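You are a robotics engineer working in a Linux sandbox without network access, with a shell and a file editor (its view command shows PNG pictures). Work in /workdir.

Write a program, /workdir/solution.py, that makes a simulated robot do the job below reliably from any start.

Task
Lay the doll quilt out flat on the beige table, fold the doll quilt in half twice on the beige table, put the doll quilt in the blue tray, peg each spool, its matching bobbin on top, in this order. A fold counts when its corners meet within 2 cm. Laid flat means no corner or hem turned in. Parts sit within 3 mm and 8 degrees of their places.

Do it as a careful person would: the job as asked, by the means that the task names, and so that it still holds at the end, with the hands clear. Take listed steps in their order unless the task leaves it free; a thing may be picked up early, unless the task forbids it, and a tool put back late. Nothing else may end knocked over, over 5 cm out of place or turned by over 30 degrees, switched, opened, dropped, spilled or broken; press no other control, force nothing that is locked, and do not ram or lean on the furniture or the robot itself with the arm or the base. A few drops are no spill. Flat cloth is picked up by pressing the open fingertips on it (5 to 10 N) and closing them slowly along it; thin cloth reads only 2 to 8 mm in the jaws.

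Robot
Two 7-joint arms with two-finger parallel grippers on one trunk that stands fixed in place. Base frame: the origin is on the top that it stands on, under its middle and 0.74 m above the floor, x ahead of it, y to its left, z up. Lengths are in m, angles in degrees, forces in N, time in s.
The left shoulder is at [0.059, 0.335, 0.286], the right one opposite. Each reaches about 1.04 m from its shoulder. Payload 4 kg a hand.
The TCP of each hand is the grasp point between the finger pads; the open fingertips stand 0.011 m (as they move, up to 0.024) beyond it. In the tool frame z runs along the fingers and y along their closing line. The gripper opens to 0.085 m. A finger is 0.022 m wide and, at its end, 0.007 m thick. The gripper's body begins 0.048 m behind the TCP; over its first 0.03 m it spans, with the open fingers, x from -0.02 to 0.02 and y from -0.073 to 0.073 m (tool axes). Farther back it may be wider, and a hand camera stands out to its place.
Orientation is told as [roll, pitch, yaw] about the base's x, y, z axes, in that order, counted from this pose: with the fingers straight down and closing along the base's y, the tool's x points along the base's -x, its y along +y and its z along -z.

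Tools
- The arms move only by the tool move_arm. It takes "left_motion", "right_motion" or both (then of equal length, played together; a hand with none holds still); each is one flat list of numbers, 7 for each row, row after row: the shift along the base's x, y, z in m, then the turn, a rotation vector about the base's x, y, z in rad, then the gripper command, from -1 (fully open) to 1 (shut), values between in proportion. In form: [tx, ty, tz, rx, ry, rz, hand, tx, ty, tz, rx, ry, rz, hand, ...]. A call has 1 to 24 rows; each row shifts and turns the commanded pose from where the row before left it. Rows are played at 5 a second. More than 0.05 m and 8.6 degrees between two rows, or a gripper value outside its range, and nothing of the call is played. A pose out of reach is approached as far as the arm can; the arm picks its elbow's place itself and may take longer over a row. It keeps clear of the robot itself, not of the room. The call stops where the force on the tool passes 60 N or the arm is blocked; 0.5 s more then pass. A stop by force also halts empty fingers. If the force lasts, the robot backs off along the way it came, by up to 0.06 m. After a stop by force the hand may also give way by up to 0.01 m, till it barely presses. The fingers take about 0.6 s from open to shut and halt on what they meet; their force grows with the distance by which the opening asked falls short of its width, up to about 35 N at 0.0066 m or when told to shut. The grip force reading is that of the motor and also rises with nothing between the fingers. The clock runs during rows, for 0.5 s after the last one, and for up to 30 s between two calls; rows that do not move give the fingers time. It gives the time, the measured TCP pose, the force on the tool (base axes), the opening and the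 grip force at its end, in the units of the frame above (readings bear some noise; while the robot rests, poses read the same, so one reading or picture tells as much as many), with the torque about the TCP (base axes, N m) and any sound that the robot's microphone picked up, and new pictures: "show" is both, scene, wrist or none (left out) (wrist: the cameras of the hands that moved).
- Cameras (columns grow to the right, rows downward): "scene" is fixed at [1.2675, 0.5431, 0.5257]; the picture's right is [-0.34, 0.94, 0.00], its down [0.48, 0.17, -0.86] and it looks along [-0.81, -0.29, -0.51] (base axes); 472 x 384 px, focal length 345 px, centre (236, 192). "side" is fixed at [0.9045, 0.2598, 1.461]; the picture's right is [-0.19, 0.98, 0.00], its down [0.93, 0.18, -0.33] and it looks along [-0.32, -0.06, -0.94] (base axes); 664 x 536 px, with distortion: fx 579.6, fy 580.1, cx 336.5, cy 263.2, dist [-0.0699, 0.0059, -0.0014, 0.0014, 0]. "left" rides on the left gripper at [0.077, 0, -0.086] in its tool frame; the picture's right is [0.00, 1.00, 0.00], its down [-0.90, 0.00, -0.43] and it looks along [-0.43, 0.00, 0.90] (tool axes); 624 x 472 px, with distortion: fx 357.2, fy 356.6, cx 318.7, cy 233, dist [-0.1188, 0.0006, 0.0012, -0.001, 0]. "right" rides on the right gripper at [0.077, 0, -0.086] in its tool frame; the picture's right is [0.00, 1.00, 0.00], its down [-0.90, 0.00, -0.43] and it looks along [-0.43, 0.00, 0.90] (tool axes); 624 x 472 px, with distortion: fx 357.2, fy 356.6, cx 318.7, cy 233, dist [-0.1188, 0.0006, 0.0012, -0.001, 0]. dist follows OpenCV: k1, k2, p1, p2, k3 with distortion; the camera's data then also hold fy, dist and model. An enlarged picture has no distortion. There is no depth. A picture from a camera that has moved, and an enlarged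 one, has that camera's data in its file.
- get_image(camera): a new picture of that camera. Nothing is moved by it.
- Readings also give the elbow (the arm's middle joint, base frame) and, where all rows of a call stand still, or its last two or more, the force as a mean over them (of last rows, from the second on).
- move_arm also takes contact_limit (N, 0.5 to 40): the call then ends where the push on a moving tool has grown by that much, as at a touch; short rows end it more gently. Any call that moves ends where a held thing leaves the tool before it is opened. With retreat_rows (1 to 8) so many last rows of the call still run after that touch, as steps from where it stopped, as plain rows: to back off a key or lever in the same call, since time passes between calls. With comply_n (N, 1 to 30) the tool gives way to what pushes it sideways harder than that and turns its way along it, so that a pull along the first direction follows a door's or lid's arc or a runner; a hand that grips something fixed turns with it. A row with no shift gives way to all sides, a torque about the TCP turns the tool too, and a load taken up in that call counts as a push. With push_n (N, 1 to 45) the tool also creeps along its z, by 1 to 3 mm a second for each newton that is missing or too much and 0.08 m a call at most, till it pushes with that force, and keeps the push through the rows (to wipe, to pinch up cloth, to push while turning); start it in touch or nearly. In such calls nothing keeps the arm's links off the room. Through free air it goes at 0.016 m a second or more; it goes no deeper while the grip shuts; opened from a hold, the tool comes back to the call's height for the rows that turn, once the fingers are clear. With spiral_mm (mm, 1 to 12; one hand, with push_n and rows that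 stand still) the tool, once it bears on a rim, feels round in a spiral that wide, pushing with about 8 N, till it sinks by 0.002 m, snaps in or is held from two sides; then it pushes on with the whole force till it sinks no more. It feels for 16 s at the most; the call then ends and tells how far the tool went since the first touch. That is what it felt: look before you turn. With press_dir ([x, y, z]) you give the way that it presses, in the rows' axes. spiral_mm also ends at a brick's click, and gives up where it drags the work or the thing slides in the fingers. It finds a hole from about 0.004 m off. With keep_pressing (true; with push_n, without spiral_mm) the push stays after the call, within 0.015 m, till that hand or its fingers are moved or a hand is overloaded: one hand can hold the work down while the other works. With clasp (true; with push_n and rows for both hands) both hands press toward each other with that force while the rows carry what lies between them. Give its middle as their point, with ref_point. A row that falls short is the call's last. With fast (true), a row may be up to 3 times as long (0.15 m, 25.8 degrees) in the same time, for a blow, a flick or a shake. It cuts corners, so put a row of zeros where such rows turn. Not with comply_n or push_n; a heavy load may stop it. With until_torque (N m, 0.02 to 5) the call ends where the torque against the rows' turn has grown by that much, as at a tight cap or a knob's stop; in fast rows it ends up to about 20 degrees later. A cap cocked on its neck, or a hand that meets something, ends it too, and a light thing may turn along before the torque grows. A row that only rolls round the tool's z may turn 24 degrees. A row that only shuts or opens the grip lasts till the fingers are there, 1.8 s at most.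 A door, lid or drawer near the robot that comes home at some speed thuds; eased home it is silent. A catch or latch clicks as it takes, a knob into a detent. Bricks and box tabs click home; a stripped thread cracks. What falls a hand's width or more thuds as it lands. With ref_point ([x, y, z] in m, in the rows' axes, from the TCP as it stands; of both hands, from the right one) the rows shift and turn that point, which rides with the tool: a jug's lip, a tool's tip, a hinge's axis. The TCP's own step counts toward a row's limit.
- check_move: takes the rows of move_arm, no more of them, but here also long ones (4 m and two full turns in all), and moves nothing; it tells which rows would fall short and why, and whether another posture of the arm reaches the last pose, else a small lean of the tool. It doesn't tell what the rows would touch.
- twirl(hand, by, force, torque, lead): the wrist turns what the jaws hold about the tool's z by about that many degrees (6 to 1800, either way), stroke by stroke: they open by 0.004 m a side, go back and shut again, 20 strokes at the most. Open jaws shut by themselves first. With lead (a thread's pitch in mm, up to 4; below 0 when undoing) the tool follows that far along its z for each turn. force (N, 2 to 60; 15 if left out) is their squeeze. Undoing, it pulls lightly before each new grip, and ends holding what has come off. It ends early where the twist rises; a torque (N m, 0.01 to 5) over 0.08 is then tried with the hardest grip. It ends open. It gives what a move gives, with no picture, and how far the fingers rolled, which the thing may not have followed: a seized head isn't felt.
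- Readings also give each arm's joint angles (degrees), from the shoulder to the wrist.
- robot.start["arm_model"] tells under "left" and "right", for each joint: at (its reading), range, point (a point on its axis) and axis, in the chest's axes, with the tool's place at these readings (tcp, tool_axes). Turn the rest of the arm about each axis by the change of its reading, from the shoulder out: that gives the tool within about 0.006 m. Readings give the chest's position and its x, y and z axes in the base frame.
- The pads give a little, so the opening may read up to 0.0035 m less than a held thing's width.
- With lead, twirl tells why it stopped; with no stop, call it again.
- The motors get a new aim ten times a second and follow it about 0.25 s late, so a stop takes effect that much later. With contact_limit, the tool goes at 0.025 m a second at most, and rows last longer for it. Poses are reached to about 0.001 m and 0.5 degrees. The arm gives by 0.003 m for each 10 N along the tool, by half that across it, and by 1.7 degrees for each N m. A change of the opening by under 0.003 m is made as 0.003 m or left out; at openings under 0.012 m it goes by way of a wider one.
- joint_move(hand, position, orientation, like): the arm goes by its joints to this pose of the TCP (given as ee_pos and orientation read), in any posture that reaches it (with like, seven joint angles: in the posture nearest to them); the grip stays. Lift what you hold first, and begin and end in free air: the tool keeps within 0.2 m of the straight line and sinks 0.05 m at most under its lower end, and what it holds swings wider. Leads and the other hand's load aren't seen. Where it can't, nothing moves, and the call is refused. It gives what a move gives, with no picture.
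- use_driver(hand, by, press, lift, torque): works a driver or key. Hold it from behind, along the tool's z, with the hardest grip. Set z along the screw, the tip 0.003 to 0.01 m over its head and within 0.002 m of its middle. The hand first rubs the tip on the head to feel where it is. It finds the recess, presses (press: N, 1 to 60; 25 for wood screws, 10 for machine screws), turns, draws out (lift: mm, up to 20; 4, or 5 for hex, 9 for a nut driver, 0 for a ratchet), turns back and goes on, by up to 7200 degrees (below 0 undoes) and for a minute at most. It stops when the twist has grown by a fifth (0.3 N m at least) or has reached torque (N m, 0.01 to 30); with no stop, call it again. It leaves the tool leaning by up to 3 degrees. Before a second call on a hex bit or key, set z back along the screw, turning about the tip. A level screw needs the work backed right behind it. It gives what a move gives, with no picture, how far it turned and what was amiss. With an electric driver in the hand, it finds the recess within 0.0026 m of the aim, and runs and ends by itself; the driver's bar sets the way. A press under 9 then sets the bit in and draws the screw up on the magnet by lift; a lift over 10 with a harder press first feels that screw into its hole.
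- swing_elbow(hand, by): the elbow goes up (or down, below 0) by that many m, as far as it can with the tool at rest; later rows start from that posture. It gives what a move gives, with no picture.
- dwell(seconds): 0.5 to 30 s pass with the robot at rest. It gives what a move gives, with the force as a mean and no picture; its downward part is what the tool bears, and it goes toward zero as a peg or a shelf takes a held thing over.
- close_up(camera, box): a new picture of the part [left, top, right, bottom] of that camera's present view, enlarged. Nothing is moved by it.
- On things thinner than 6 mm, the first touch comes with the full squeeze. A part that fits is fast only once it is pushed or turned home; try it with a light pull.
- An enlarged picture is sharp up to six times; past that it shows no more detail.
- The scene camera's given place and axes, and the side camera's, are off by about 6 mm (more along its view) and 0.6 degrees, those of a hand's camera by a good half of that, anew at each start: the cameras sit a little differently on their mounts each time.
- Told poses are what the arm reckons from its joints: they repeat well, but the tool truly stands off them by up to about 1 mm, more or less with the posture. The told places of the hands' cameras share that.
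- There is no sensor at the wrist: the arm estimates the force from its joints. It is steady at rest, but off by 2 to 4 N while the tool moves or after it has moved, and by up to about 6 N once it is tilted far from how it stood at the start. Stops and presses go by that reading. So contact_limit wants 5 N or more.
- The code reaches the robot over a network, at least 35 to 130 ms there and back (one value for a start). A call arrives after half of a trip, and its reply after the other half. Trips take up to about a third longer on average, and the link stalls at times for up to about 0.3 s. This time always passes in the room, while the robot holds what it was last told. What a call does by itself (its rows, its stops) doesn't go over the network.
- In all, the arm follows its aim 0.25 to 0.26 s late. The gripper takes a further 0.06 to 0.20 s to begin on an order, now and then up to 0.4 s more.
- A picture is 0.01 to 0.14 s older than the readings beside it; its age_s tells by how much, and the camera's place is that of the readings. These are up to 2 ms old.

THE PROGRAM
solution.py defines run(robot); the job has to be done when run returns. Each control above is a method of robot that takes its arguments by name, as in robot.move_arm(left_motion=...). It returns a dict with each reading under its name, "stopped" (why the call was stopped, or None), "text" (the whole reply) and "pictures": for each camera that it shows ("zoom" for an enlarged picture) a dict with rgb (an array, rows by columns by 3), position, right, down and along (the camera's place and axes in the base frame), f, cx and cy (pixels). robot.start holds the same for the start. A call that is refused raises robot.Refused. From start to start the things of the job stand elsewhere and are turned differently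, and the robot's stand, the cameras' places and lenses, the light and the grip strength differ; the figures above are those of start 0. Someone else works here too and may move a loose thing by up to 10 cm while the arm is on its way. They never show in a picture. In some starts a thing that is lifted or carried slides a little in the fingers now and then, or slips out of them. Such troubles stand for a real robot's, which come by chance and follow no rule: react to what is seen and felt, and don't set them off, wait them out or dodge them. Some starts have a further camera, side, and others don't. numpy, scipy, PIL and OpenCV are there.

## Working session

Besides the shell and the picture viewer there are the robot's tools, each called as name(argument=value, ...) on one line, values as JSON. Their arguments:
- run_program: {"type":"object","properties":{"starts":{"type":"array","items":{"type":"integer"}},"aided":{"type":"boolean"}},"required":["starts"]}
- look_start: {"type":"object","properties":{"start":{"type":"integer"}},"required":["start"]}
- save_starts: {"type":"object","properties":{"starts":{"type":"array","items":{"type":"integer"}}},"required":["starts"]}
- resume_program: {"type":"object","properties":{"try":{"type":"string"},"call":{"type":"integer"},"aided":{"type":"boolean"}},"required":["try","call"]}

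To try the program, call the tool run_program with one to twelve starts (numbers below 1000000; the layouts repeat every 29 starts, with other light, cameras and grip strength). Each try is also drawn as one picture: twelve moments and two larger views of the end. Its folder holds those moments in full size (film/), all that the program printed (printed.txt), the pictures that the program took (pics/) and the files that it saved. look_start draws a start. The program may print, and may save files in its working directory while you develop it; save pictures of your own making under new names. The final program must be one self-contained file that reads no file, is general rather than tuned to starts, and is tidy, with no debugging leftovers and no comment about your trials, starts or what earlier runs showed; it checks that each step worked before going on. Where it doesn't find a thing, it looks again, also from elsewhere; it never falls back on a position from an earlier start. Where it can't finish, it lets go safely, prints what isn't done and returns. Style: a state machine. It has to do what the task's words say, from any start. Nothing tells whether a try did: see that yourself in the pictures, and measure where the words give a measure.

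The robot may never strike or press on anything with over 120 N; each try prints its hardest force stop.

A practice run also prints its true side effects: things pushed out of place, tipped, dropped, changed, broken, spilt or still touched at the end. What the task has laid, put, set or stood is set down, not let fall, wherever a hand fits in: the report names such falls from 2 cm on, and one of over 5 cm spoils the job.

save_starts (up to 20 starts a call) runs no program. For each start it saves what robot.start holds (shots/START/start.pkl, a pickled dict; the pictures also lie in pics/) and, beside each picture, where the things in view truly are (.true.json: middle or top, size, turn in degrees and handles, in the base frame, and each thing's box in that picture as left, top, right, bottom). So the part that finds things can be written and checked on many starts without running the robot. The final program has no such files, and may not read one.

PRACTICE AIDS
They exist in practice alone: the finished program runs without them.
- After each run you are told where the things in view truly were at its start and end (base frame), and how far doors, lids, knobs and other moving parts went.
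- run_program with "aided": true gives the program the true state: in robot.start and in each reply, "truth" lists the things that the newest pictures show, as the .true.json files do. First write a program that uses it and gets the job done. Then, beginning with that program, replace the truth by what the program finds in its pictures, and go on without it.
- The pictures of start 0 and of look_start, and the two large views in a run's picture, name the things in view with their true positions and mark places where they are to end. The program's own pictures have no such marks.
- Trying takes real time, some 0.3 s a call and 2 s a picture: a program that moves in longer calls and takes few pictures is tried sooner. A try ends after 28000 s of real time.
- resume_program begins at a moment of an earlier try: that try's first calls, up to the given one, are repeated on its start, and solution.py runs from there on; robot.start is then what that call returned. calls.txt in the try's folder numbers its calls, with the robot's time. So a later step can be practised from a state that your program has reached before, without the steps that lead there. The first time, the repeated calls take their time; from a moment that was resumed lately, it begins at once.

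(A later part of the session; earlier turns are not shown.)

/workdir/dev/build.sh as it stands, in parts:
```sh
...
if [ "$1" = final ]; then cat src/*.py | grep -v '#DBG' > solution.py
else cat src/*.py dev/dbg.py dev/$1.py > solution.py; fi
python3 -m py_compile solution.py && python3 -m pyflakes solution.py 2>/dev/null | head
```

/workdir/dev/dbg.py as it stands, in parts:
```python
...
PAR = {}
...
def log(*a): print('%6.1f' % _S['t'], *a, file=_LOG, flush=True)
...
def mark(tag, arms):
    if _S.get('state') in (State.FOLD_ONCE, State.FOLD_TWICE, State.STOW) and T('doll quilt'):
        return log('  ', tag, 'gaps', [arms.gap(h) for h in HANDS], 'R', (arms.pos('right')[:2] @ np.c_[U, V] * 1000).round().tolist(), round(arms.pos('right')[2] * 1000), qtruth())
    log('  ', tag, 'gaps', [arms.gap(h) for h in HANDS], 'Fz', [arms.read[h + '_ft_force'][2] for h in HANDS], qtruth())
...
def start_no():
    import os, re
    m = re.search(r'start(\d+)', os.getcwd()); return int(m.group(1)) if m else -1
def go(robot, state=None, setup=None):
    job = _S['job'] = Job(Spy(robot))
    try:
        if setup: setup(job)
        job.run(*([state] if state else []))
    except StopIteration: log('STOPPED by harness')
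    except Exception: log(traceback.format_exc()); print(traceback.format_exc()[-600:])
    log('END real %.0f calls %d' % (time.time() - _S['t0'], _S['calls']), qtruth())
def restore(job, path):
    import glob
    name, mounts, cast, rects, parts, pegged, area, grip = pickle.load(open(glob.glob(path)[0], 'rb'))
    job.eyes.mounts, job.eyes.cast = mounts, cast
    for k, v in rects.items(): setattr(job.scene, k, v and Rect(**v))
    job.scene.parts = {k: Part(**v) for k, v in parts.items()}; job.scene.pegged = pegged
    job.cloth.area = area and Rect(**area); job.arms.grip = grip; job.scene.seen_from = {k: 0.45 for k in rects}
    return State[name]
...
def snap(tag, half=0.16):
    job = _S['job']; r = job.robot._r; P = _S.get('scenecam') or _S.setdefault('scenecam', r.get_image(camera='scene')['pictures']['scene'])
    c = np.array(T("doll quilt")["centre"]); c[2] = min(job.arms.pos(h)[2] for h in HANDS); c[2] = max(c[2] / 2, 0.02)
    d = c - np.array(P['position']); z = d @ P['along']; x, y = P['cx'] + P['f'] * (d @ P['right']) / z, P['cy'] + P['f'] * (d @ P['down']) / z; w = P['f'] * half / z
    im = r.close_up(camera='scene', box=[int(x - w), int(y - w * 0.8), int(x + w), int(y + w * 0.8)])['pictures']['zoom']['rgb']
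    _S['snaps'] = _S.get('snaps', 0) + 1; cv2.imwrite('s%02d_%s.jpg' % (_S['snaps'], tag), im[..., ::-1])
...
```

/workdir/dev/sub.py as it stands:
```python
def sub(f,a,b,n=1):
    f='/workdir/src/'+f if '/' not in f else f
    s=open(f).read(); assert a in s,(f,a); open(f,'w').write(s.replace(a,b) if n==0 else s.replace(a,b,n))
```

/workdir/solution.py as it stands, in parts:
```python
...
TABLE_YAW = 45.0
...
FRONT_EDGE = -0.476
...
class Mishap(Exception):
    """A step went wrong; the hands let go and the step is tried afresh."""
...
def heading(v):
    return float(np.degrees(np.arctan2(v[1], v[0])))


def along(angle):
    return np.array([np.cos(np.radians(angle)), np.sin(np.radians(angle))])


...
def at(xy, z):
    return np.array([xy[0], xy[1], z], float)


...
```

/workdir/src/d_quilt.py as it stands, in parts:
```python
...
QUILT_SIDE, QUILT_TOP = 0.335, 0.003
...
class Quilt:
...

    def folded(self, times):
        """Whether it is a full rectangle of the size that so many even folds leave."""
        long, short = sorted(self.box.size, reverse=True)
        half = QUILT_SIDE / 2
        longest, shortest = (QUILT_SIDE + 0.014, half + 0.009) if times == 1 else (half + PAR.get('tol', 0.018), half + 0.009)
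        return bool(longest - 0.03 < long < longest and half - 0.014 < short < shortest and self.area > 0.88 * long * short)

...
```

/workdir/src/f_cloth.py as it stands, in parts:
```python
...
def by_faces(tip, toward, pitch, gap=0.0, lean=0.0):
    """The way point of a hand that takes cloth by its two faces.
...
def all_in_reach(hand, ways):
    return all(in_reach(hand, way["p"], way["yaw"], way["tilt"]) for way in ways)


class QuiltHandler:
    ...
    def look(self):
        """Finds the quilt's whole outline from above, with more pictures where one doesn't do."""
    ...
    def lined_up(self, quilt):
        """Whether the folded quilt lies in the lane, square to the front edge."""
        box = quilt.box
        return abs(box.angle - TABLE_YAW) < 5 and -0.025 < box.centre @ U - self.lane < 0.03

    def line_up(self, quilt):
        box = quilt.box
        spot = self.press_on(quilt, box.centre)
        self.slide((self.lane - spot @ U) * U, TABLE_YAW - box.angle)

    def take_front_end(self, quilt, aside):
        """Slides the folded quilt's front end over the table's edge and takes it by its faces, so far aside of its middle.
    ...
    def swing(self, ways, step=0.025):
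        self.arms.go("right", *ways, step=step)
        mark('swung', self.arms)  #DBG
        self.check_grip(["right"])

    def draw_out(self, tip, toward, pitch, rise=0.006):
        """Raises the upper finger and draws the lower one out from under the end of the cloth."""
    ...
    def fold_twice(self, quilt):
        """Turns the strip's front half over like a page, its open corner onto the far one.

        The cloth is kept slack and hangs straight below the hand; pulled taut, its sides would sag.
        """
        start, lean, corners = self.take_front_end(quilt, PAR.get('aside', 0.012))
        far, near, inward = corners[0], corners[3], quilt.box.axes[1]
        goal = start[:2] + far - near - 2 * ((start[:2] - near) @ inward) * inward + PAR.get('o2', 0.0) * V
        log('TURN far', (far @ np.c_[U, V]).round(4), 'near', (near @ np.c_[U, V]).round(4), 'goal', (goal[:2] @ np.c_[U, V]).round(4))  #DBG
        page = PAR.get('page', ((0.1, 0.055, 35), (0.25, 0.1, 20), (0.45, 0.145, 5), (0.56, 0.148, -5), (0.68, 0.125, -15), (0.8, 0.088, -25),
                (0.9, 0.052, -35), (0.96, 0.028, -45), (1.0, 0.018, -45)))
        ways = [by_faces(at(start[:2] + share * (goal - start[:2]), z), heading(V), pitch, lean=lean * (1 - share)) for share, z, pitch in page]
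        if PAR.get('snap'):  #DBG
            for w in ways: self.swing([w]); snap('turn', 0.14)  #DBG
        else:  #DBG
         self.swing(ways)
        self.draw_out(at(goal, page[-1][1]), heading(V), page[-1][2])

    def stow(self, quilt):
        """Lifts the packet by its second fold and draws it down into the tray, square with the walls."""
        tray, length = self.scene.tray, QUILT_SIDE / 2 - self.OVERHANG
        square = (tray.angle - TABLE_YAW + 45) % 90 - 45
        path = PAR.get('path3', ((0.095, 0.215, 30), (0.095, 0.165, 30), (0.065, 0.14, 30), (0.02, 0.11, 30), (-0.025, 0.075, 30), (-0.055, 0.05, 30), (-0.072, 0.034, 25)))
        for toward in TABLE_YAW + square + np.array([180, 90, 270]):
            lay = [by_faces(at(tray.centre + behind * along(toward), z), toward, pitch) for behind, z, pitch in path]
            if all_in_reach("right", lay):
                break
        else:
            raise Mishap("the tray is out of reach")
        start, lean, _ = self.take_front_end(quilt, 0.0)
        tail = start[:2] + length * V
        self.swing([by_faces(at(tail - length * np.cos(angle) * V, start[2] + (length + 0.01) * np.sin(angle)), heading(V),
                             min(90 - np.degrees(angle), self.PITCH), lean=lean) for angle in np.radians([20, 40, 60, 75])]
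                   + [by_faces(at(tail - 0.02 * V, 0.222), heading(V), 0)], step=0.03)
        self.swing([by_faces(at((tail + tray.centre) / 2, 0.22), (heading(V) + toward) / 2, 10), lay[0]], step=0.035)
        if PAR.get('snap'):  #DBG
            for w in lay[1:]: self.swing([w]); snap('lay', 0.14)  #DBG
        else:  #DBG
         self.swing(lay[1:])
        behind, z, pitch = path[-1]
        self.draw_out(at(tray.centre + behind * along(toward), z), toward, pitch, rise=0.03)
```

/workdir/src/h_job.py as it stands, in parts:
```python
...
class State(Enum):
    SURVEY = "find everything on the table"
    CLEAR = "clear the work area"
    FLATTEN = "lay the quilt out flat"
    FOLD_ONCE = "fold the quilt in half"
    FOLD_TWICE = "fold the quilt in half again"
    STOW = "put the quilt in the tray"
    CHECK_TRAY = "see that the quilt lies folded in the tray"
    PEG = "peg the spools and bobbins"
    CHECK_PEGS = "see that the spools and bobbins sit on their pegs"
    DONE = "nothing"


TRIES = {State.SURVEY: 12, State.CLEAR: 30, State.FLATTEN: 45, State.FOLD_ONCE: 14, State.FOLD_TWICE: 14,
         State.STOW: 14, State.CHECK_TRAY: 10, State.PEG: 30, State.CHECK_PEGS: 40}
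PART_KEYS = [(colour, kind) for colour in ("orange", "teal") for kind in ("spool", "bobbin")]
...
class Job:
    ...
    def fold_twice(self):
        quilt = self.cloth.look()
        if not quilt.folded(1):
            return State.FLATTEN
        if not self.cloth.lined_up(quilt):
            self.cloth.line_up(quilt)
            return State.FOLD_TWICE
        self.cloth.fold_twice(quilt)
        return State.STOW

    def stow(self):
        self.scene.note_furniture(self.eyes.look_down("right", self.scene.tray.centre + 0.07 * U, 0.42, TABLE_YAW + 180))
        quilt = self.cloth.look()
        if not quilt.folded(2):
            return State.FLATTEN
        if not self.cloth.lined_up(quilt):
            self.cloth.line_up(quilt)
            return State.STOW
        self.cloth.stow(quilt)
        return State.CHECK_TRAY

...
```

```bash
cd /workdir && cat src/b_vision.py src/c_things.py
```

```text
# ---------------------------------------------------------------------------- cameras

def sample(image, xy):
    """Reads an image between its pixels, at an array of (column, row) pairs."""
    flat = np.asarray(xy, np.float32).reshape(-1, 2)
    padded = np.resize(flat, (1 + len(flat) // 1024, 1024, 2))
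    values = cv2.remap(image, padded, None, cv2.INTER_LINEAR, borderMode=cv2.BORDER_REPLICATE)
    return values.reshape(-1, *image.shape[2:])[:len(flat)].reshape(np.shape(xy)[:-1] + image.shape[2:])


def hsv(rgb):
    """Hue in degrees, saturation, and brightness as a share of the table's."""
    h, s, v = cv2.cvtColor(np.asarray(rgb, np.float32).reshape(-1, 1, 3), cv2.COLOR_RGB2HSV).T
    return tuple(c.reshape(np.shape(rgb)[:-1]) for c in (h, s, v / TABLE_RGB[0]))


def chroma(rgb):
    return rgb / np.maximum(rgb.sum(-1, keepdims=True), 1.0)


def disc(radius):
    return cv2.getStructuringElement(cv2.MORPH_ELLIPSE, (2 * int(radius) + 1,) * 2)


def morph(mask, operation, radius):
    return cv2.morphologyEx(mask.astype(np.uint8), operation, disc(max(radius, 1))) > 0


@dataclass
class Plan:
    """A picture redrawn as seen from straight above, true to scale at one height."""
    points: np.ndarray
    rgb: np.ndarray
    seen: np.ndarray
    step: float

    def xy(self, pixels):
        return self.points[0, 0, :2] + np.asarray(pixels, float) * self.step

    def pixel(self, xy):
        return (np.asarray(xy)[..., :2] - self.points[0, 0, :2]) / self.step


class View:
    """A hand camera's picture, with its colours balanced on the table's."""

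    def __init__(self, picture, tcp, tool, gap, mount, cast):
        self.picture, self.tcp, self.tool, self.gap, self.mount = picture, tcp, tool, gap, mount
        self.axes = np.array([picture[k] for k in ("right", "down", "along")], float)
        self.focal = np.array([picture["f"], picture.get("fy", picture["f"])])
        self.middle = np.array([picture["cx"], picture["cy"]])
        self.rgb = picture["rgb"].astype(np.float32)
        self.cast = self.table_colour(cast)
        self.rgb *= (TABLE_RGB / self.cast).astype(np.float32)

    @property
    def origin(self):
        return np.array(self.picture["position"]) + self.tool @ self.mount

    def bearings(self, points):
        local = (points - self.origin) @ self.axes.T
        return local[..., :2] / np.maximum(local[..., 2:], 1e-3)

    def pixels(self, points):
        n = np.clip(self.bearings(points), -1.3, 1.3)
        k1, k2, p1, p2, k3 = self.picture.get("dist", [0.0] * 5)
        x, y, r2 = n[..., 0], n[..., 1], (n**2).sum(-1)
        radial = 1 + r2 * (k1 + r2 * (k2 + r2 * k3))
        bent = np.stack([x * radial + 2 * p1 * x * y + p2 * (r2 + 2 * x * x),
                         y * radial + 2 * p2 * x * y + p1 * (r2 + 2 * y * y)], -1)
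        return bent * self.focal + self.middle

    def colours(self, points):
        return sample(self.rgb, self.pixels(points))

    def sees(self, points):
        """Which points lie in the picture and aren't behind the camera's own fingers."""
        corners = np.array(np.meshgrid([-1, 1], [-1, 1], [-1, 1])).reshape(3, -1).T
        hidden = np.zeros((600, 600), np.uint8)
        for middle, half in hand_boxes(self.gap)[:7]:
            outline = self.bearings(self.tcp + (middle + corners * (half + 0.0015)) @ self.tool.T)
            cv2.fillConvexPoly(hidden, cv2.convexHull((outline * 200 + 300).astype(np.int32)), 255)
        n, px = self.bearings(points), self.pixels(points)
        inside = ((px > 1) & (px < np.array(self.rgb.shape[1::-1]) - 2) & (abs(n) < 1.2)).all(-1)
        return inside & (sample(hidden, np.clip(n, -1.4, 1.4) * 200 + 300) == 0)

    def table_colour(self, cast):
        """The table's colour in this picture; cast is what it was in the camera's last one."""
        ground = self.grid(self.origin[:2], 1.2 * self.origin[2], 0.0, self.origin[2] / 40)
        colours = self.colours(ground[self.sees(ground) & on_table(ground, 0.01)])
        if cast is None:
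            cast = np.median(colours, 0)
        for tolerance in (0.03, 0.015):
            alike = colours[np.linalg.norm(chroma(colours) - chroma(cast), axis=-1) < tolerance]
            if len(alike) > 150:
                cast = np.median(alike, 0)
        return cast

    @staticmethod
    def grid(centre, half, z, step):
        ticks = np.arange(-half, half + step / 2, step)
        x, y = np.meshgrid(centre[0] + ticks, centre[1] + ticks)
        return np.stack([x, y, np.full_like(x, z)], -1)

    def plan(self, centre, half, z, step):
        points = self.grid(centre, half, z, step)
        return Plan(points, self.colours(points), self.sees(points), step)

    def overview(self, z):
        """A coarse plan of about all that the picture shows."""
        return self.plan(self.slide(self.origin + self.axes[2], z), 0.85 * self.origin[2], z, 0.002)

    def slide(self, point, z):
        """Where the line of sight through a point meets another height."""
        ray = point - self.origin
        return self.origin + ray * (z - self.origin[2]) / ray[2]


def fit_mount(view):
    """How far the camera sits from its told place, found from the outline of the open fingers."""
    edge, outward = [], []
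    for side in (-1, 1):
        corners = view.tcp + (FINGER_OUTLINE * [1, side, 1]) @ view.tool.T
        for a, b in zip(corners, corners[1:]):
            edge += [a + (b - a) * t for t in np.linspace(0.2, 0.8, 10)]
            outward += [side * across(unit(view.pixels(b) - view.pixels(a)))] * 10
    edge, outward = np.array(edge), np.array(outward)
    light = cv2.GaussianBlur(view.rgb.max(2), (0, 0), 0.8)

    def contrast(shifts_mm, width):
        pixels = view.pixels(edge - (0.001 * shifts_mm @ view.tool.T)[..., None, :])
        step = sample(light, pixels + outward * width) - sample(light, pixels - outward * width)
        return np.sqrt(np.maximum(step, 0) + 5).mean(-1)

    shifts = np.array(np.meshgrid(*[np.arange(-14, 14.1, 0.7)] * 3)).reshape(3, -1).T
    best = shifts[contrast(shifts, 1.5).argmax()]
    fine = best + shifts[abs(shifts).max(1) < 7.1] / 6
    return view.mount + 0.001 * fine[contrast(fine, 0.7).argmax()]


def triangulate(sightings):
    """The point nearest to the lines of sight (view, point), and by how much they miss it."""
    flats = [np.eye(3) - np.outer(*[unit(p - view.origin)] * 2) for view, p in sightings]
    point = np.linalg.solve(sum(flats), sum(f @ p for f, (_, p) in zip(flats, sightings)))
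    return point, max(norm(f @ (point - p)) for f, (_, p) in zip(flats, sightings))


def fit_rect(plan, mask, size, least):
    """The rectangle of this size that best covers the mask.

    None if the mask fills under least of it, or if much of it lies outside the picture.
    """
    if (mask & plan.seen).sum() * plan.step**2 < least * size[0] * size[1]:
        return None
    reach = int(np.hypot(*size) / 2 / plan.step) + 4
    solid = cv2.blur((mask & plan.seen).astype(np.float32), (reach, reach), borderType=cv2.BORDER_CONSTANT)
    window = tuple(slice(max(i - 2 * reach, 0), i + 2 * reach) for i in np.unravel_index(solid.argmax(), solid.shape))
    plan, mask = Plan(plan.points[window], plan.rgb[window], plan.seen[window], plan.step), mask[window]
    weight = np.where(plan.seen, np.where(mask, 1.0, -0.5), 0.0).astype(np.float32)
    offsets = View.grid((0, 0), reach * plan.step, 0, plan.step)

    def best_at(angle):
        depth = Rect(np.zeros(2), angle, size).distance(offsets) / plan.step
        kernel = (1.5 * np.clip(0.5 - depth, 0, 1) - 0.5 * np.clip(3.5 - depth, 0, 1)).astype(np.float32)
        fit = cv2.filter2D(weight, -1, kernel, borderType=cv2.BORDER_CONSTANT)
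        _, score, _, pixel = cv2.minMaxLoc(fit)
        return score, angle, pixel

    _, angle, _ = max(map(best_at, range(0, 180, 6)))
    _, angle, pixel = max(map(best_at, np.arange(angle - 4, angle + 5)))
    rect = Rect(plan.xy(pixel), float(angle), size)
    seen = plan.seen & (rect.distance(plan.points) < 0)
    cells = size[0] * size[1] / plan.step**2
    return rect if (mask & seen).sum() > least * cells and seen.sum() > 0.85 * cells else None


class Eyes:
    """Takes pictures with the hand cameras; the first few of each also calibrate it."""

    def __init__(self, arms):
        self.arms = arms
        self.mounts = {h: [] for h in HANDS}
        self.cast = {}
        self.last = None

    def look(self, hand):
        picture = self.arms.robot.get_image(camera=hand)["pictures"][hand]
        view = View(picture, self.arms.pos(hand), self.arms.axes(hand), self.arms.gap(hand),
                    np.zeros(3), self.cast.get(hand))
        self.cast[hand] = view.cast
        if len(self.mounts[hand]) < 5 and view.gap > FULL_GAP - 0.001:
            self.mounts[hand].append(fit_mount(view))
            log('mount', hand, self.mounts[hand][-1].round(4))  #DBG
        if self.mounts[hand]:
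            view.mount = np.median(self.mounts[hand], 0)
        keep(view, hand)  #DBG
        self.last = view
        return view

    def look_down(self, hand, xy, height, yaw=None):
        """Takes a picture of a spot, with open fingers, from as nearly straight above as the arm can."""
        for yaw in [yaw] * (yaw is not None) + [easy_yaw(hand, xy)]:
            for slant in sorted(range(-20, 31, 2), key=abs):
                tilt = leaning(yaw, CAMERA_PITCH + slant)
                camera = at(xy + height * np.tan(np.radians(slant)) * along(yaw), height)
                p = camera - tool_axes(yaw, tilt) @ CAMERA_IN_TOOL
                if in_reach(hand, p, yaw, tilt):
                    self.arms.travel(hand, p, yaw, tilt, height=min(p[2], 0.15), gap=FULL_GAP)
                    if p[2] > 0.2:
                        self.arms.straighten(hand)
                    return self.look(hand)
        raise Mishap("the camera can't be brought over the spot")


# ---------------------------------------------------------------------------- rigid things

TRAY_SIZE, TRAY_RIM = (0.245, 0.245), 0.04
BOARD_SIZE, BOARD_TOP = (0.19, 0.11), 0.008
STAND_SIZE, STAND_TOP = (0.14, 0.07), 0.021
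PEG_OFFSET, PEG_TOP, PEG_CHAMFER = 0.034, 0.083, 0.002
RADIUS = {"spool": 0.0139, "bobbin": 0.0099}
HEIGHT = {"spool": 0.044, "bobbin": 0.012}
SEAT = {"spool": STAND_TOP + HEIGHT["spool"], "bobbin": STAND_TOP + sum(HEIGHT.values())}
HOLE_RADIUS = 0.0034
HUE = {"teal": 178.0, "orange": 22.0}


@dataclass
class Part:
    """A spool or bobbin. top is the middle of its upper face, or of its ridge if it is askew."""
    kind: str
    colour: str
    top: np.ndarray
    lies_along: float = None

    @property
    def upright(self):
        return self.lies_along is None

    def body(self):
        """Points on its surface."""
        ring = np.array([along(a) for a in range(0, 360, 30)]) * RADIUS[self.kind]
        if not self.upright and self.kind == "spool":
            ring = Rect(np.zeros(2), self.lies_along, (HEIGHT["spool"], 2 * RADIUS["spool"])).grid(0.007)
        return np.array([at(self.top[:2] + r, z) for r in ring for z in np.arange(self.top[2], 0, -0.006)])


def thread_masks(rgb):
    h, s, v = hsv(rgb)
    return {"teal": (abs(h - HUE["teal"]) < 17) & (s > 0.42) & (v > 0.15),
            "orange": (abs(h - HUE["orange"]) < 8) & (s > 0.68) & (v > 0.35)}


def tray_blue(rgb):
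    h, s, _ = hsv(rgb)
    return (abs(h - 200) < 12) & (s > 0.2)


def find_tray(view):
    plan = view.overview(TRAY_RIM)
    blue = morph(tray_blue(plan.rgb) & plan.seen, cv2.MORPH_OPEN, 1)
    labels, count = ndimage.label(morph(blue, cv2.MORPH_CLOSE, 2))
    if not count:
        return None
    blue = ndimage.binary_fill_holes(labels == 1 + np.bincount(labels.ravel())[1:].argmax())
    return fit_rect(plan, blue, TRAY_SIZE, 0.45)


def find_stand(view):
    plan = view.overview(STAND_TOP)
    h, s, v = hsv(plan.rgb)
    return fit_rect(plan, (abs(h - 21) < 10) & (s > 0.3) & (s < 0.7) & (v < 0.85), STAND_SIZE, 0.55)


def find_board(view):
    plan = view.overview(BOARD_TOP)
    h, s, v = hsv(plan.rgb)
    felt = ((abs(h - 215) < 50) | (s < 0.06)) & (s < 0.3) & (v < 0.85) & on_table(plan.points)
    return fit_rect(plan, felt, BOARD_SIZE, 0.6)


def peg_places(stand):
    return [stand.centre + side * PEG_OFFSET * along(stand.angle) for side in (-1, 1)]


def find_peg_tip(view, near):
    """The bright tip of a bare peg, seen against the brown stand."""
    plan = view.plan(near, 0.012, PEG_TOP - PEG_CHAMFER, 0.0002)
    blue = cv2.GaussianBlur(plan.rgb[..., 2], (0, 0), 1.5)
    labels, count = ndimage.label(blue > np.median(blue) + 32)
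    for label in range(1, count + 1):
        rows, columns = np.nonzero(labels == label)
        middle, radius = cv2.minEnclosingCircle(np.c_[columns, rows].astype(np.float32))
        if 0.0018 < radius * plan.step < 0.0034 and len(rows) > 1.8 * radius**2:
            return plan.xy(middle)
    return None


def fit_face(view, guess, radii, spread, rise=0.0):
    """Fits level, concentric circles to the edges in the picture.

    Their middle is sought within spread of the guess, and within rise of its height. Gives the
    middle and the share of the outer circle along which there is an edge.
    """
    rays = np.array([at(along(a), 0) for a in range(0, 360, 10)])
    width = max(0.0004, norm(guess - view.origin) / view.focal[0])
    inner, outer = (np.concatenate([rays * (r + side * width) for r in radii]) for side in (-1, 1))

    def edges(middles):
        a, b = (view.colours(middles[..., None, :] + ring) for ring in (inner, outer))
        return np.linalg.norm(a - b, axis=-1) / (a.max(-1) + b.max(-1) + 30)

    for step, half, up in ((0.0006, spread, rise), (0.00015, 0.00075, min(rise, 0.0015))):
        heights = guess[2] + np.linspace(-up, up, 2 * int(up / step / 3) + 1)
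        middles = np.concatenate([View.grid(view.slide(guess, z), half, z, step).reshape(-1, 3) for z in heights])
        guess = middles[np.sqrt(edges(middles)).mean(-1).argmax()]
    return guess, float((edges(guess)[:len(rays)] > 0.07).mean())


def face_colours(view, kind, top):
    return view.colours(top + np.array([at(along(a), 0) * r * RADIUS[kind] for a in range(0, 360, 20) for r in (0.6, 0.7)]))


def part_colour(view, kind, top):
    """The colour of a bobbin's face or of a spool's thread, or None where it doesn't show."""
    if kind == "bobbin":
        h, s, v = hsv(np.median(face_colours(view, kind, top), 0))
        return next((name for name, hue in HUE.items() if abs(wrap(h - hue)) < 14 and s > 0.17 and v > 0.4), None)
    facing = heading(view.origin - top)
    side = np.array([top + at(0.0125 * along(facing + a), -depth)
                     for a in range(-40, 41, 20) for depth in np.arange(0.012, 0.04, 0.003)])
    shares = {name: (mask & view.sees(side)).mean() for name, mask in thread_masks(view.colours(side)).items()}
    name = max(shares, key=shares.get)
    return name if shares[name] > 0.2 else None


def find_upright(view, kind, near, half, z):
    """Parts of one kind whose upper face, a plain disc with a dark hole, is at about height z."""
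    plan = view.plan(near, half, z, 0.001 if half > 0.05 else 0.0005)
    light = plan.rgb.max(2) + 10
    dark = 1 - (cv2.GaussianBlur(light, (0, 0), 0.0016 / plan.step) / cv2.GaussianBlur(light, (0, 0), 0.0045 / plan.step))
    spots = (dark > 0.1) & (dark == cv2.dilate(dark, disc(0.005 / plan.step))) & plan.seen
    parts = []
    for spot in plan.points[spots & on_table(plan.points, -0.02)]:
        face = face_colours(view, kind, spot)
        usual = np.median(face, 0)
        _, s, v = hsv(usual)
        fits = (s < 0.17 and v > 0.7) if kind == "spool" else part_colour(view, kind, spot)
        if not fits or np.percentile(np.linalg.norm(face - usual, axis=1), 85) > 0.13 * norm(usual):
            continue
        top, share = fit_face(view, spot, (RADIUS[kind], HOLE_RADIUS), 0.0012, 0.012)
        top = view.slide(top, z)
        if share > 0.7:
            parts.append(Part(kind, part_colour(view, kind, top), top))
    return parts


def find_askew(view, near, half, upright):
    """Patches of thread colour that no upright part accounts for: parts that lie or lean."""
    plan = view.plan(near, half, 0.014, 0.001)
    parts = []
    for colour, mask in thread_masks(plan.rgb).items():
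        mask = morph(morph(mask & plan.seen, cv2.MORPH_CLOSE, 2), cv2.MORPH_OPEN, 3)
        labels, count = ndimage.label(ndimage.binary_fill_holes(mask & on_table(plan.points, -0.02)))
        for label in range(1, count + 1):
            points = plan.points[labels == label]
            middle, size, angle = cv2.minAreaRect(points[:, :2].astype(np.float32) * 1000)
            middle, length, width = np.array(middle) / 1000, max(size) / 1000, min(size) / 1000
            angle += 90 * (size[1] > size[0])
            shadows = [view.slide(p.top - [0, 0, drop * HEIGHT[p.kind]], 0.014)[:2]
                       for p in upright for drop in (0, 0.5, 1)]
            if (any(norm(middle - s) < 0.016 for s in shadows) or len(points) * 1e-6 < 0.65 * length * width
                    or not view.sees(View.grid(middle, 0.03, 0.014, 0.03)).all()):
                continue
            if 0.031 < length < 0.046 and 0.021 < width < 0.032:
                parts.append(Part("spool", colour, at(middle, 2 * RADIUS["spool"]), angle))
            elif 0.016 < length < 0.029 and 0.009 < width < 0.024:
                parts.append(Part("bobbin", colour, at(middle, 0.018), angle + 90))
    return parts


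def find_parts(view, near, half):
    upright = [part for kind in RADIUS for part in find_upright(view, kind, near, half, HEIGHT[kind] + BOARD_TOP / 2)]
    return upright + find_askew(view, near, half, upright)
```

```bash
cd /workdir && cat src/g_parts.py; cat dev/show.sh dev/fl.sh; ls dev
```

```text
# ---------------------------------------------------------------------------- handling spools and bobbins

@dataclass
class Hold:
    """A part in the hand: its top's middle in the tool frame, and the lean at which it was taken."""
    part: Part
    offset: np.ndarray
    lean: float

    def tcp(self, top, yaw):
        return top - tool_axes(yaw, leaning(yaw, self.lean)) @ self.offset


class PartHandler:
    """Picks, sets down and pegs spools and bobbins with the left hand, the one that reaches them."""

    HAND = "left"
    CLEAR_HEIGHT = 0.145
    JAW_ROOM = 0.016

    def __init__(self, arms, eyes, scene):
        self.arms, self.eyes, self.scene = arms, eyes, scene
        self.hold = None

    def choose_pose(self, tcp_for, gap, poses, without=None):
        """Of (yaw, lean) pairs, the one in reach that best keeps clear of other things."""
        points = self.scene.obstacles(without)
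        points = points[np.linalg.norm(points[:, :2] - tcp_for(*poses[0])[:2], axis=1) < 0.25]
        ranked = []
        for yaw, lean in poses:
            p, tilt = tcp_for(yaw, lean), leaning(yaw, lean)
            if all(in_reach(self.HAND, q, yaw, tilt) for q in (p, at(p, self.CLEAR_HEIGHT))):
                room = clearance(p, tool_axes(yaw, tilt), gap, points)
                effort = abs(lean) + 0.1 * abs(wrap(yaw - easy_yaw(self.HAND, p)))
                ranked.append((effort - 6000 * min(room, 0.003) - 2000 * min(room, 0.009), yaw, lean, room))
        if not ranked:
            raise Mishap("a place is out of the hand's reach")
        log('pose', np.round(min(ranked), 3))  #DBG
        return min(ranked)[1:3]

    def yaws(self, xy):
        return easy_yaw(self.HAND, xy) + np.arange(-120, 121, 10)

    def locate(self, key):
        """Finds a part afresh from two sides, which also gives its height."""
        part = self.scene.parts.pop(key)
        sideways = across(along(easy_yaw(self.HAND, part.top)))
        sightings = []
        for side in (-1, 1):
            view = self.eyes.look_down(self.HAND, part.top[:2] + side * 0.045 * sideways, 0.25)
            seen = [p for p in find_parts(view, part.top, 0.14) if p.kind == part.kind
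                    and (p.colour == part.colour or p.colour is None and norm(p.top[:2] - part.top[:2]) < 0.02)]
            if seen:
                part = min(seen, key=lambda p: norm(p.top - part.top) + 0.03 * (not p.upright))
                part.colour = key[0]
                sightings.append((view, part))
        self.scene.note_furniture(view)
        if len(sightings) < 2:
            raise Mishap("the %s %s isn't where it was" % key)
        top, miss = triangulate([(view, p.top) for view, p in sightings])
        log('locate', key, top.round(4), round(miss, 4), [p.lies_along for _, p in sightings], true_top(key))  #DBG
        askew = [p for _, p in sightings if not p.upright]
        grounds = [z for rect, z in ((self.scene.board, BOARD_TOP), (self.scene.stand, STAND_TOP))
                   if rect is not None and rect.distance(top) < 0.008] + [0.0]
        if askew:
            part = Part(part.kind, part.colour, at(top, askew[0].top[2]), askew[0].lies_along)
        else:
            ground = min(grounds, key=lambda z: abs(top[2] - HEIGHT[part.kind] - z))
            if miss > 0.002:
                raise Mishap("the %s %s moved" % key)
            part.top = at(top, ground + HEIGHT[part.kind])
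        self.scene.parts[key] = part
        return part

    @staticmethod
    def grasp_point(part, yaw, lean):
        """The TCP that puts the pads on a part's middle, the fingertips just off what it stands on."""
        axes = tool_axes(yaw, leaning(yaw, lean))
        ground = max(part.top[2] - HEIGHT[part.kind], 0.0) if part.upright else 0.0
        if part.kind == "spool" and part.upright:
            return at(part.top, ground + 0.028) - 0.005 * axes[:, 2]
        lowest = axes @ [-0.011, 0, tip_reach(0.03)]
        return at(part.top[:2] + 0.011 * (1 - lean / 50) * along(yaw), ground + 0.0015) - lowest

    def pick(self, key, goal, poses=None):
        """Takes hold of a part, leaning the hand at least as much as it will have to at the goal."""
        arms, hand = self.arms, self.HAND
        part = self.locate(key)
        widths = {yaw: 2 * RADIUS[part.kind] for yaw in self.yaws(part.top)}
        if part.kind == "spool" and not part.upright:
            widths = {part.lies_along + turn: HEIGHT["spool"] if turn % 180 else 2 * RADIUS["spool"] for turn in (0, 90, 180, 270)}
        least = norm(reaching_tilt(hand, at(goal + 0.02 * unit(goal - SHOULDER[hand][:2]), self.CLEAR_HEIGHT)))
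        poses = poses(part) if poses else [(yaw, lean) for yaw in widths for lean in range(0, 46, 5) if lean >= least]
        yaw, lean = self.choose_pose(lambda *pose: self.grasp_point(part, *pose), max(widths.values()) + self.JAW_ROOM, poses, key)
        gap = widths.get(yaw, 2 * RADIUS[part.kind]) + self.JAW_ROOM
        pose = dict(yaw=yaw, tilt=leaning(yaw, lean))
        p = self.grasp_point(part, yaw, lean)
        arms.travel(hand, at(p, part.top[2] + 0.045), height=self.CLEAR_HEIGHT, gap=gap, **pose)
        if part.upright:
            top, share = fit_face(self.eyes.look(hand), part.top, (RADIUS[part.kind], HOLE_RADIUS), 0.004)
            log('pregrasp', (top - part.top).round(4), round(share, 2))  #DBG
            if share < 0.55:
                raise Mishap("the %s %s isn't under the hand" % key)
            part.top = top
            p = self.grasp_point(part, yaw, lean)
        arms.go(hand, dict(p=at(p, part.top[2] + 0.03), **pose))
        if arms.go(hand, dict(p=p), step=0.005, contact_limit=6):
            log('touched', arms.pos(hand) - p)  #DBG
            if arms.pos(hand)[2] > p[2] + 0.009:
                raise Mishap("a finger came down on something beside the %s %s" % key)
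            arms.go(hand, dict(p=arms.pos(hand) + [0, 0, 0.003]))
        arms.set_gap([hand], 0.0)
        self.hold = Hold(part, arms.axes(hand).T @ (part.top - arms.pos(hand)) * [1, 0, 1], lean)
        log('closed', arms.gap(hand), (arms.pos(hand) - p).round(4), self.hold.offset.round(4))  #DBG
        del self.scene.parts[key]
        self.check_grip()
        return yaw

    def check_grip(self):
        if self.arms.gap(self.HAND) < HEIGHT["bobbin"] - 0.004:
            part, self.hold = self.hold.part, None
            raise Mishap("the %s %s isn't in the hand" % (part.colour, part.kind))

    def carry(self, p, yaw):
        """Takes the held part to a pose, no higher than the things on the way ask for."""
        arms, hand = self.arms, self.HAND
        here, points = arms.pos(hand), self.scene.obstacles()
        way = Rect((here + p)[:2] / 2, heading(p - here), (norm((p - here)[:2]), 0.0))
        height = points[way.distance(points) < 0.075, 2].max(initial=0.0) + 0.055
        ways = [dict(p=at(here, max(height, here[2]))), dict(p=at(p, max(height, p[2])), yaw=yaw, tilt=leaning(yaw, self.hold.lean))]
        stopped = arms.go(hand, *ways, dict(p=p), step=0.035, may_stop=True)
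        self.check_grip()
        if stopped:
            raise Mishap(arms.read["stopped"])

    def lower(self, z):
        """Sinks till the hand or what it holds touches."""
        self.arms.go(self.HAND, dict(p=at(self.arms.pos(self.HAND), z)), step=0.005, contact_limit=6)
        self.check_grip()

    def let_go(self):
        arms, hand = self.arms, self.HAND
        arms.set_gap([hand], arms.gap(hand) + self.JAW_ROOM)
        self.hold = None
        arms.go(hand, dict(p=at(arms.pos(hand), self.CLEAR_HEIGHT)), step=0.03)

    def ground(self, xy):
        board = self.scene.board
        return BOARD_TOP if board is not None and board.distance(xy) < 0 else 0.0

    def free_spot(self, near, keep_off=None):
        """The level spot nearest to this one with room for the hand round it, well in from the table's edges."""
        scene = self.scene
        spots = View.grid(SHOULDER[self.HAND], 0.8, 0.0, 0.01).reshape(-1, 3)[:, :2]
        reach = np.linalg.norm(spots - SHOULDER[self.HAND][:2], axis=1)
        spots = spots[on_table(spots, 0.06) & (spots @ V < 0.12) & (reach > 0.36) & (reach < 0.78)]
        for rect, inside in ((scene.board, -0.025), (scene.tray, -1.0)):
            if rect is not None:
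                spots = spots[(rect.distance(spots) > 0.035) | (rect.distance(spots) < inside)]
        if scene.quilt is not None:
            spots = spots[~scene.quilt.covers(spots)]
        points = scene.obstacles()
        room = cKDTree(points[points[:, 2] > BOARD_TOP, :2]).query(spots)[0]
        if keep_off is not None:
            room = np.minimum(room, keep_off.distance(spots) - 0.015)
        return spots[(np.linalg.norm(spots - near[:2], axis=1) - 30 * np.minimum(room, 0.055)).argmin()]

    def set_down(self, xy, yaws=None):
        """Puts the held part down the way up that it was taken."""
        hold, part = self.hold, self.hold.part
        top = at(xy, self.ground(xy) + (HEIGHT[part.kind] if part.upright else part.top[2]))
        poses = [(yaw, hold.lean) for yaw in (self.yaws(xy) if yaws is None else yaws)]
        yaw, _ = self.choose_pose(lambda yaw, _: hold.tcp(top, yaw), self.arms.gap(self.HAND) + self.JAW_ROOM, poses)
        self.carry(hold.tcp(top, yaw) + [0, 0, 0.02], yaw)
        self.lower(hold.tcp(top, yaw)[2] - 0.012)
        self.let_go()
        self.scene.parts[part.colour, part.kind] = Part(part.kind, part.colour, top, part.lies_along)

    def stand_up(self, key, xy):
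        """Takes a part that lies or leans to a clear spot, and there turns it upright if it still lies."""
        arms, hand = self.arms, self.HAND
        sideways = easy_yaw(hand, xy) + 90
        yaw = self.pick(key, xy)
        self.set_down(xy, sideways + yaw - self.hold.part.lies_along + np.array([0, 180]) if self.hold.part.lies_along is not None else None)
        if self.locate(key).upright:
            return
        yaw = self.pick(key, xy, lambda part: [(part.lies_along + turn, 55) for turn in (0, 180)])
        part, lean = self.hold.part, -35 if key[1] == "spool" else 0
        middle = arms.axes(hand).T @ (at(part.top, RADIUS[part.kind]) - arms.pos(hand))
        low = at(xy, HEIGHT[part.kind] / 2) - tool_axes(yaw, leaning(yaw, lean)) @ middle
        arms.go(hand, dict(p=at(arms.pos(hand), 0.07)), dict(p=at(low, 0.07), yaw=yaw, tilt=leaning(yaw, lean)),
                dict(p=low + [0, 0, 0.018]), step=0.03)
        self.lower(low[2] - 0.006)
        self.let_go()
        self.scene.parts[key] = Part(part.kind, part.colour, at(xy, HEIGHT[part.kind]))

    def see_hold(self, view):
        """Measures where the part sits in the fingers; tells whether it shows upright there."""
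        hold = self.hold
        expected = view.tcp + view.tool @ hold.offset
        top, share = fit_face(view, expected, (RADIUS[hold.part.kind], HOLE_RADIUS), 0.005, 0.009)
        log('hold', (top - expected).round(4), round(share, 2))  #DBG
        if abs(top[2] - expected[2]) < 0.004:
            top[2] = expected[2]
        if share > 0.4:
            hold.offset = view.tool.T @ (top - view.tcp)
        return share > 0.4

    def peg_yaw(self, index, seat):
        """The yaw that reaches a peg with the hand well clear of the other one."""
        hold, places = self.hold, peg_places(self.scene.stand)
        other = Part("spool", None, at(places[1 - index], PEG_TOP)).body()

        def merit(yaw):
            tilt = leaning(yaw, hold.lean)
            room = clearance(hold.tcp(at(places[index], seat), yaw), tool_axes(yaw, tilt),
                             2 * RADIUS[hold.part.kind] + self.JAW_ROOM, other)
            return (all(in_reach(self.HAND, hold.tcp(at(places[index], z), yaw), yaw, tilt) for z in (seat, 0.15)),
                    8000 * min(room, 0.015) - abs(wrap(yaw - easy_yaw(self.HAND, places[index]))))

        yaw = max(self.yaws(places[index]), key=merit)
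        return yaw if merit(yaw)[0] else None

    def sight_peg(self, index, yaw):
        """Holds the part above a peg so that the camera sees both; gives the peg's place or None."""
        hold, place = self.hold, peg_places(self.scene.stand)[index]
        axes = tool_axes(yaw, leaning(yaw, hold.lean))
        sight = axes @ Rotation.from_euler("y", -min(hold.lean + 4, 18), degrees=True).apply([0, 0, 1])
        z = hold.tcp(at(place, PEG_TOP + HEIGHT[hold.part.kind] + 0.016), yaw)[2]
        camera = axes @ CAMERA_IN_TOOL
        self.carry(at(place, PEG_TOP) - sight * (z + camera[2] - PEG_TOP) / -sight[2] - camera, yaw)
        view = self.eyes.look(self.HAND)
        if hold.part.kind == "spool":
            return find_peg_tip(view, place)
        top, share = fit_face(view, at(place, SEAT["spool"]), (RADIUS["spool"],), 0.009)
        log('spool rim', top.round(4), round(share, 2))  #DBG
        return top[:2] if share > 0.7 else None

    def peg(self, index):
        """Threads the held part onto a peg and lets go once it is all the way down; tells whether it went."""
        arms, hand, hold = self.arms, self.HAND, self.hold
        kind = hold.part.kind
        for _ in range(4):
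            yaw = self.peg_yaw(index, SEAT[kind])
            if yaw is None:
                break
            pose = dict(yaw=yaw, tilt=leaning(yaw, hold.lean))
            tip = self.sight_peg(index, yaw)
            if tip is None:
                self.carry(at(arms.pos(hand)[:2] + 0.03 * along(yaw), 0.24), yaw)
                self.scene.note_furniture(self.eyes.look(hand))
                continue
            if not self.see_hold(self.eyes.last):
                break
            over = hold.tcp(at(tip, PEG_TOP + HEIGHT[kind] + 0.005), yaw)
            arms.go(hand, dict(p=over + [0, 0, 0.008], **pose), step=0.03)
            arms.go(hand, dict(p=over, **pose))
            log('over', (arms.pos(hand) - over).round(4), true_over(self, hold.part))  #DBG
            down = hold.tcp(at(tip, SEAT[kind]), yaw)[2]
            self.lower(down - 0.006)
            log('pegged', kind, round(arms.pos(hand)[2] - down, 4), arms.read['left_ft_force'])  #DBG
            if arms.pos(hand)[2] > down + 0.006:
                p0 = arms.pos(hand)  #DBG
                arms.play({hand: [[0, 0, 0, 0, 0, 0, 1]]}, may_stop=True, push_n=8, spiral_mm=7, press_dir=[0, 0, -1])
                log('spiral', (arms.pos(hand) - p0).round(4), round(arms.pos(hand)[2] - down, 4), true_over(self, hold.part), arms.read['stopped'])  #DBG
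                self.check_grip()
            if arms.pos(hand)[2] < down + 0.006:
                self.let_go()
                return True
            arms.go(hand, dict(p=at(arms.pos(hand), over[2] + 0.01)), step=0.02)
        return False

    def seated(self, key, index):
        """Whether a part shows as the topmost one on a peg, at the height that it has there."""
        colour, kind = key
        for side in (-1, 1, 0):
            spot = peg_places(self.scene.stand)[index] + 0.05 * side * across(along(self.scene.stand.angle))
            view = self.eyes.look_down(self.HAND, spot, 0.27)
            self.scene.note_furniture(view)
            top, share = fit_face(view, at(peg_places(self.scene.stand)[index], SEAT[kind]), (RADIUS[kind],), 0.007)
            log('seated', key, (top[:2] - peg_places(self.scene.stand)[index]).round(4), round(share, 2), part_colour(view, kind, top))  #DBG
            if share > 0.6 and part_colour(view, kind, top) in (colour, None):
                return True
        return False
#!/bin/bash
cd /workdir; d=$(ls -d runs/$1_*${2:+start$2} | head -1)
grep -E "==|quilt area|swung|open|out |MISHAP|TURN|TAKE|Trace|Error|shut|released|END" $d/log.txt | sed 's/gaps .0.0853, //; s/ open 0\.[0-9]* top/ top/' | cut -c1-170
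python3 dev/mont.py /tmp/m.png 6 300 240 $(ls $d/s*.jpg 2>/dev/null | grep -v state) $d/q*.jpg
#!/bin/bash
# compact story of each try of a run number
for d in /workdir/runs/$1_*; do echo -n "$(basename $d): "; python3 - $d/log.txt <<'PY'
import sys,re
out=[]
for l in open(sys.argv[1]):
    m=re.search(r'quilt area (\S+) flat (\S+) box \[(\S+)\s+(\S+)\s*\].*pair (\d+) all (\d+)',l) or re.search(r'quilt area (\S+) flat (\S+) box \[(\S+)\s+(\S+)\s*\]',l)
    if m:
        out.append(m.group(1)[:4].lstrip('0')+('F' if m.group(2)=='True' else ''))
        if st in('FOLD_TWICE','STOW','CHECK_TRAY'): out.append('[%.0fx%.0f %s]'%(float(m.group(3))*1e3,float(m.group(4))*1e3,m.group(5 if st=='FOLD_TWICE' else 6) if m.lastindex>4 else ''))
    m=re.search(r'== (\S+).*calls (\d+)',l)
    if m:
        if m.group(1)!='FLATTEN' and (not out or m.group(1)!=st): out.append(m.group(1)+'@'+m.group(2))
        st=m.group(1)
    m=re.search(r'SPREAD (\S+) (\S+)',l)
    if m: out.append('L(%s,%s)'%(m.group(1).lstrip('0'),m.group(2)))
    if 'DRAPE' in l: out.append('D')
    if 'SMOOTH' in l: out.append('S')
    if 'WIPE' in l: out.append('W')
    if 'MISHAP' in l: out.append('<%s>'%l.split('MISHAP')[1].strip()[:60])
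    if 'Traceback' in l: out.append('CRASH')
    if 'ELBOW' in l: out.append('ELBOW')
    if 'END' in l: out.append(l.split('Q')[0].strip())
print(' '.join(out))
PY
done
build.sh
dbg.py
e1.py
e10.py
e11.py
e12.py
e13.py
e2.py
e3.py
e4.py
e5.py
e6.py
e7.py
e8.py
e9.py
fl.sh
fm.py
kin.py
ld.py
lg.sh
lib0.py
lib1.py
lq.py
map.py
mont.py
qm.py
r_all.py
r_f.py
r_f2.py
r_p2.py
r_p3.py
r_peg.py
show.sh
sub.py
summ.py
summ2.py
t_blue.py
t_cal.py
t_cal2.py
t_cal3.py
t_cg.py
t_cl.py
t_cn.py
t_hold.py
t_m.py
t_mv.py
t_parts.py
t_q.py
t_q2.py
t_s.py
x1.py
x2.py
x3.py
x4.py
x5.py
x6.py
x7.py
y1.py
y2.py
```

```bash
cd /workdir && cp -r src bak/src_068 && python3 - <<'EOF'
exec(open('dev/sub.py').read())
f='src/f_cloth.py'
s=open(f).read()
i=s.index("    def stow(self, quilt):")
s=s[:i]+'''    def hang(self, quilt):
        """Lifts the packet by its second fold till its layers hang straight; gives the spot below it."""
        start, lean, _ = self.take_front_end(quilt, 0.0)
        length = QUILT_SIDE / 2 - self.OVERHANG
        tail = start[:2] + length * V
        self.swing([by_faces(at(tail - length * np.cos(angle) * V, start[2] + (length + 0.01) * np.sin(angle)), heading(V),
                             min(90 - np.degrees(angle), self.PITCH), lean=lean) for angle in np.radians([20, 40, 60, 75])]
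                   + [by_faces(at(tail - 0.02 * V, 0.222), heading(V), 0)], step=0.03)
        return tail

    def square_up(self, quilt):
        """Hangs the packet, so that corners that were turned in fall out, and draws it down onto the table again."""
        goal = (self.hang(quilt) @ U) * U + (FRONT_EDGE + 0.045) * V
        path = PAR.get('path2', ((0.23, 0.215, 20), (0.23, 0.17, 30), (0.19, 0.135, 30), (0.12, 0.085, 35), (0.06, 0.045, 40), (0.025, 0.025, 45), (0.0, 0.014, 45)))
        self.swing([by_faces(at(goal + behind * V, z), heading(V), pitch) for behind, z, pitch in path])
        self.draw_out(at(goal, path[-1][1]), heading(V), path[-1][2])

    def stow(self, quilt):
        """Draws the hanging packet over the tray's rim and down into the tray, square with the walls."""
        tray = self.scene.tray
        square = (tray.angle - TABLE_YAW + 45) % 90 - 45
        path = PAR.get('path3', ((0.145, 0.215, 30), (0.145, 0.168, 30), (0.10, 0.158, 30), (0.05, 0.135, 35), (0.005, 0.10, 35),
                (-0.03, 0.068, 35), (-0.055, 0.046, 30), (-0.068, 0.034, 25)))
        for toward in TABLE_YAW + square + np.array([180, 90, 270]):
            lay = [by_faces(at(tray.centre + behind * along(toward), z), toward, pitch) for behind, z, pitch in path]
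            if all_in_reach("right", lay):
                break
        else:
            raise Mishap("the tray is out of reach")
        tail = self.hang(quilt)
        log('STOW toward', round(toward - TABLE_YAW), 'tray', (tray.centre @ np.c_[U, V]).round(3))  #DBG
        self.swing([by_faces(at((tail + tray.centre) / 2, 0.22), (heading(V) + toward) / 2, 10), lay[0]], step=0.035)
        self.swing(lay[1:])
        behind, z, pitch = path[-1]
        self.draw_out(at(tray.centre + behind * along(toward), z), toward, pitch, rise=0.03)
'''
s=s.replace('''        if PAR.get('snap'):  #DBG
            for w in ways: self.swing([w]); snap('turn', 0.14)  #DBG
        else:  #DBG
         self.swing(ways)
''','''        self.swing(ways)
''')
open(f,'w').write(s)
f='src/h_job.py'
sub(f,'''    STOW = "put the quilt in the tray"''','''    SQUARE_UP = "bring the folded quilt's corners together"
    STOW = "put the quilt in the tray"''')
sub(f,'''         State.STOW: 14,''','''         State.SQUARE_UP: 14, State.STOW: 14,''')
sub(f,'''        self.cloth.fold_twice(quilt)
        return State.STOW
''','''        self.cloth.fold_twice(quilt)
        return State.SQUARE_UP

    def square_up(self):
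        quilt = self.cloth.look()
        if not quilt.folded(2, slack=0.025):
            return State.FLATTEN
        if not self.cloth.lined_up(quilt):
            self.cloth.line_up(quilt)
            return State.SQUARE_UP
        self.cloth.square_up(quilt)
        return State.STOW
''')
sub('src/d_quilt.py','''    def folded(self, times):''','''    def folded(self, times, slack=0.0):''')
sub('src/d_quilt.py','''        return bool(longest - 0.03 < long < longest and half - 0.014 < short < shortest and self.area > 0.88 * long * short)''',
'''        slack += PAR.get('slack', 0.0)  #DBG
        return bool(longest - 0.03 - slack < long < longest + slack and half - 0.014 - slack < short < shortest + slack
                    and self.area > (0.88 - 4 * slack) * long * short)''')
sub('src/d_quilt.py',"PAR.get('tol', 0.018)","0.018")
sub('dev/dbg.py','(State.FOLD_ONCE, State.FOLD_TWICE, State.STOW)','(State.FOLD_ONCE, State.FOLD_TWICE, State.SQUARE_UP, State.STOW)')
sub('dev/fl.sh',"('FOLD_TWICE','STOW','CHECK_TRAY')","('FOLD_TWICE','SQUARE_UP','STOW','CHECK_TRAY')")
EOF
cat > dev/r_f2.py <<'EOF'

def run(robot):
    TRIES.update({State.FLATTEN: 0, State.FOLD_ONCE: 2, State.FOLD_TWICE: 3, State.SQUARE_UP: 3, State.STOW: 3, State.PEG: 0})
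    PAR.update(slack=0.012, aside=0.004)
    name = {23: '064_start23/state_011'}[start_no()]
    go(robot, State.FOLD_TWICE, lambda job: restore(job, '/workdir/runs/%s.pkl' % name))
EOF
dev/build.sh r_f2; cat > /tmp/t.py <<'EOF'
import sys; sys.path.insert(0,'/workdir')
import os; os.chdir('/tmp')
from solution import *
for lane in (0.3,0.33,0.365):
    goal = lane*U + (FRONT_EDGE+0.045)*V
    path=((0.23, 0.215, 20), (0.23, 0.17, 30), (0.19, 0.135, 30), (0.12, 0.085, 35), (0.06, 0.045, 40), (0.025, 0.025, 45), (0.0, 0.014, 45),(-0.04,0.084,45))
    print(lane,[all_in_reach('right',[by_faces(at(goal + behind * V, z), heading(V), pitch)]) for behind, z, pitch in path])
EOF
python3 /tmp/t.py
```

```text
0.3 [True, True, True, True, True, True, True, True]
0.33 [True, True, True, True, True, True, True, True]
0.365 [True, True, True, True, True, True, True, True]
```

resume_program(try="064_start23", call=90, aided=true)

```text
start 23: the program ran to its end; ended at 304 s after 56 calls; force stops 0; side effects: none; picture: runs/069_start23/film.png
truly, at the start (base frame, m): doll quilt middle [0.528, 0.452, 0.019], its own corners [[0.562, 0.46, 0.001], [0.578, 0.383, 0.001], [0.394, 0.448, 0.001], [0.484, 0.609, 0.001]], 31% lying open; beige table top [0.172, 0.082, 0.0], turned 45.0 degrees; basket top [0.254, -0.142, 0.004], turned 28.0 degrees; peg stand middle [0.678, 0.351, 0.042], turned 36.0 degrees; teal quilting spool middle [0.473, 0.231, 0.022], turned -85.0 degrees; teal bobbin middle [0.759, 0.156, 0.01], turned 28.0 degrees; orange quilting spool middle [0.789, 0.306, 0.03], turned 41.0 degrees; orange bobbin middle [0.793, 0.238, 0.014], turned 41.0 degrees; blue tray middle [0.254, -0.142, 0.02], turned 28.0 degrees
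truly, at the end (base frame, m): doll quilt middle [0.263, -0.135, 0.006], its own corners [[0.163, -0.098, 0.014], [0.152, -0.104, 0.012], [0.152, -0.102, 0.007], [0.158, -0.104, 0.005]], 27% lying open; beige table top [0.172, 0.082, 0.0], turned 45.0 degrees; basket top [0.254, -0.142, 0.004], turned 28.0 degrees; peg stand middle [0.678, 0.351, 0.042], turned 36.0 degrees; teal quilting spool middle [0.72, 0.249, 0.03], turned -79.0 degrees; teal bobbin middle [0.759, 0.156, 0.01], turned 28.0 degrees; orange quilting spool middle [0.789, 0.306, 0.03], turned 41.0 degrees; orange bobbin middle [0.793, 0.238, 0.014], turned 41.0 degrees; blue tray middle [0.254, -0.142, 0.02], turned 28.0 degrees
Not done: peg the spools and bobbins; see that the spools and bobbins sit on their pegs
```

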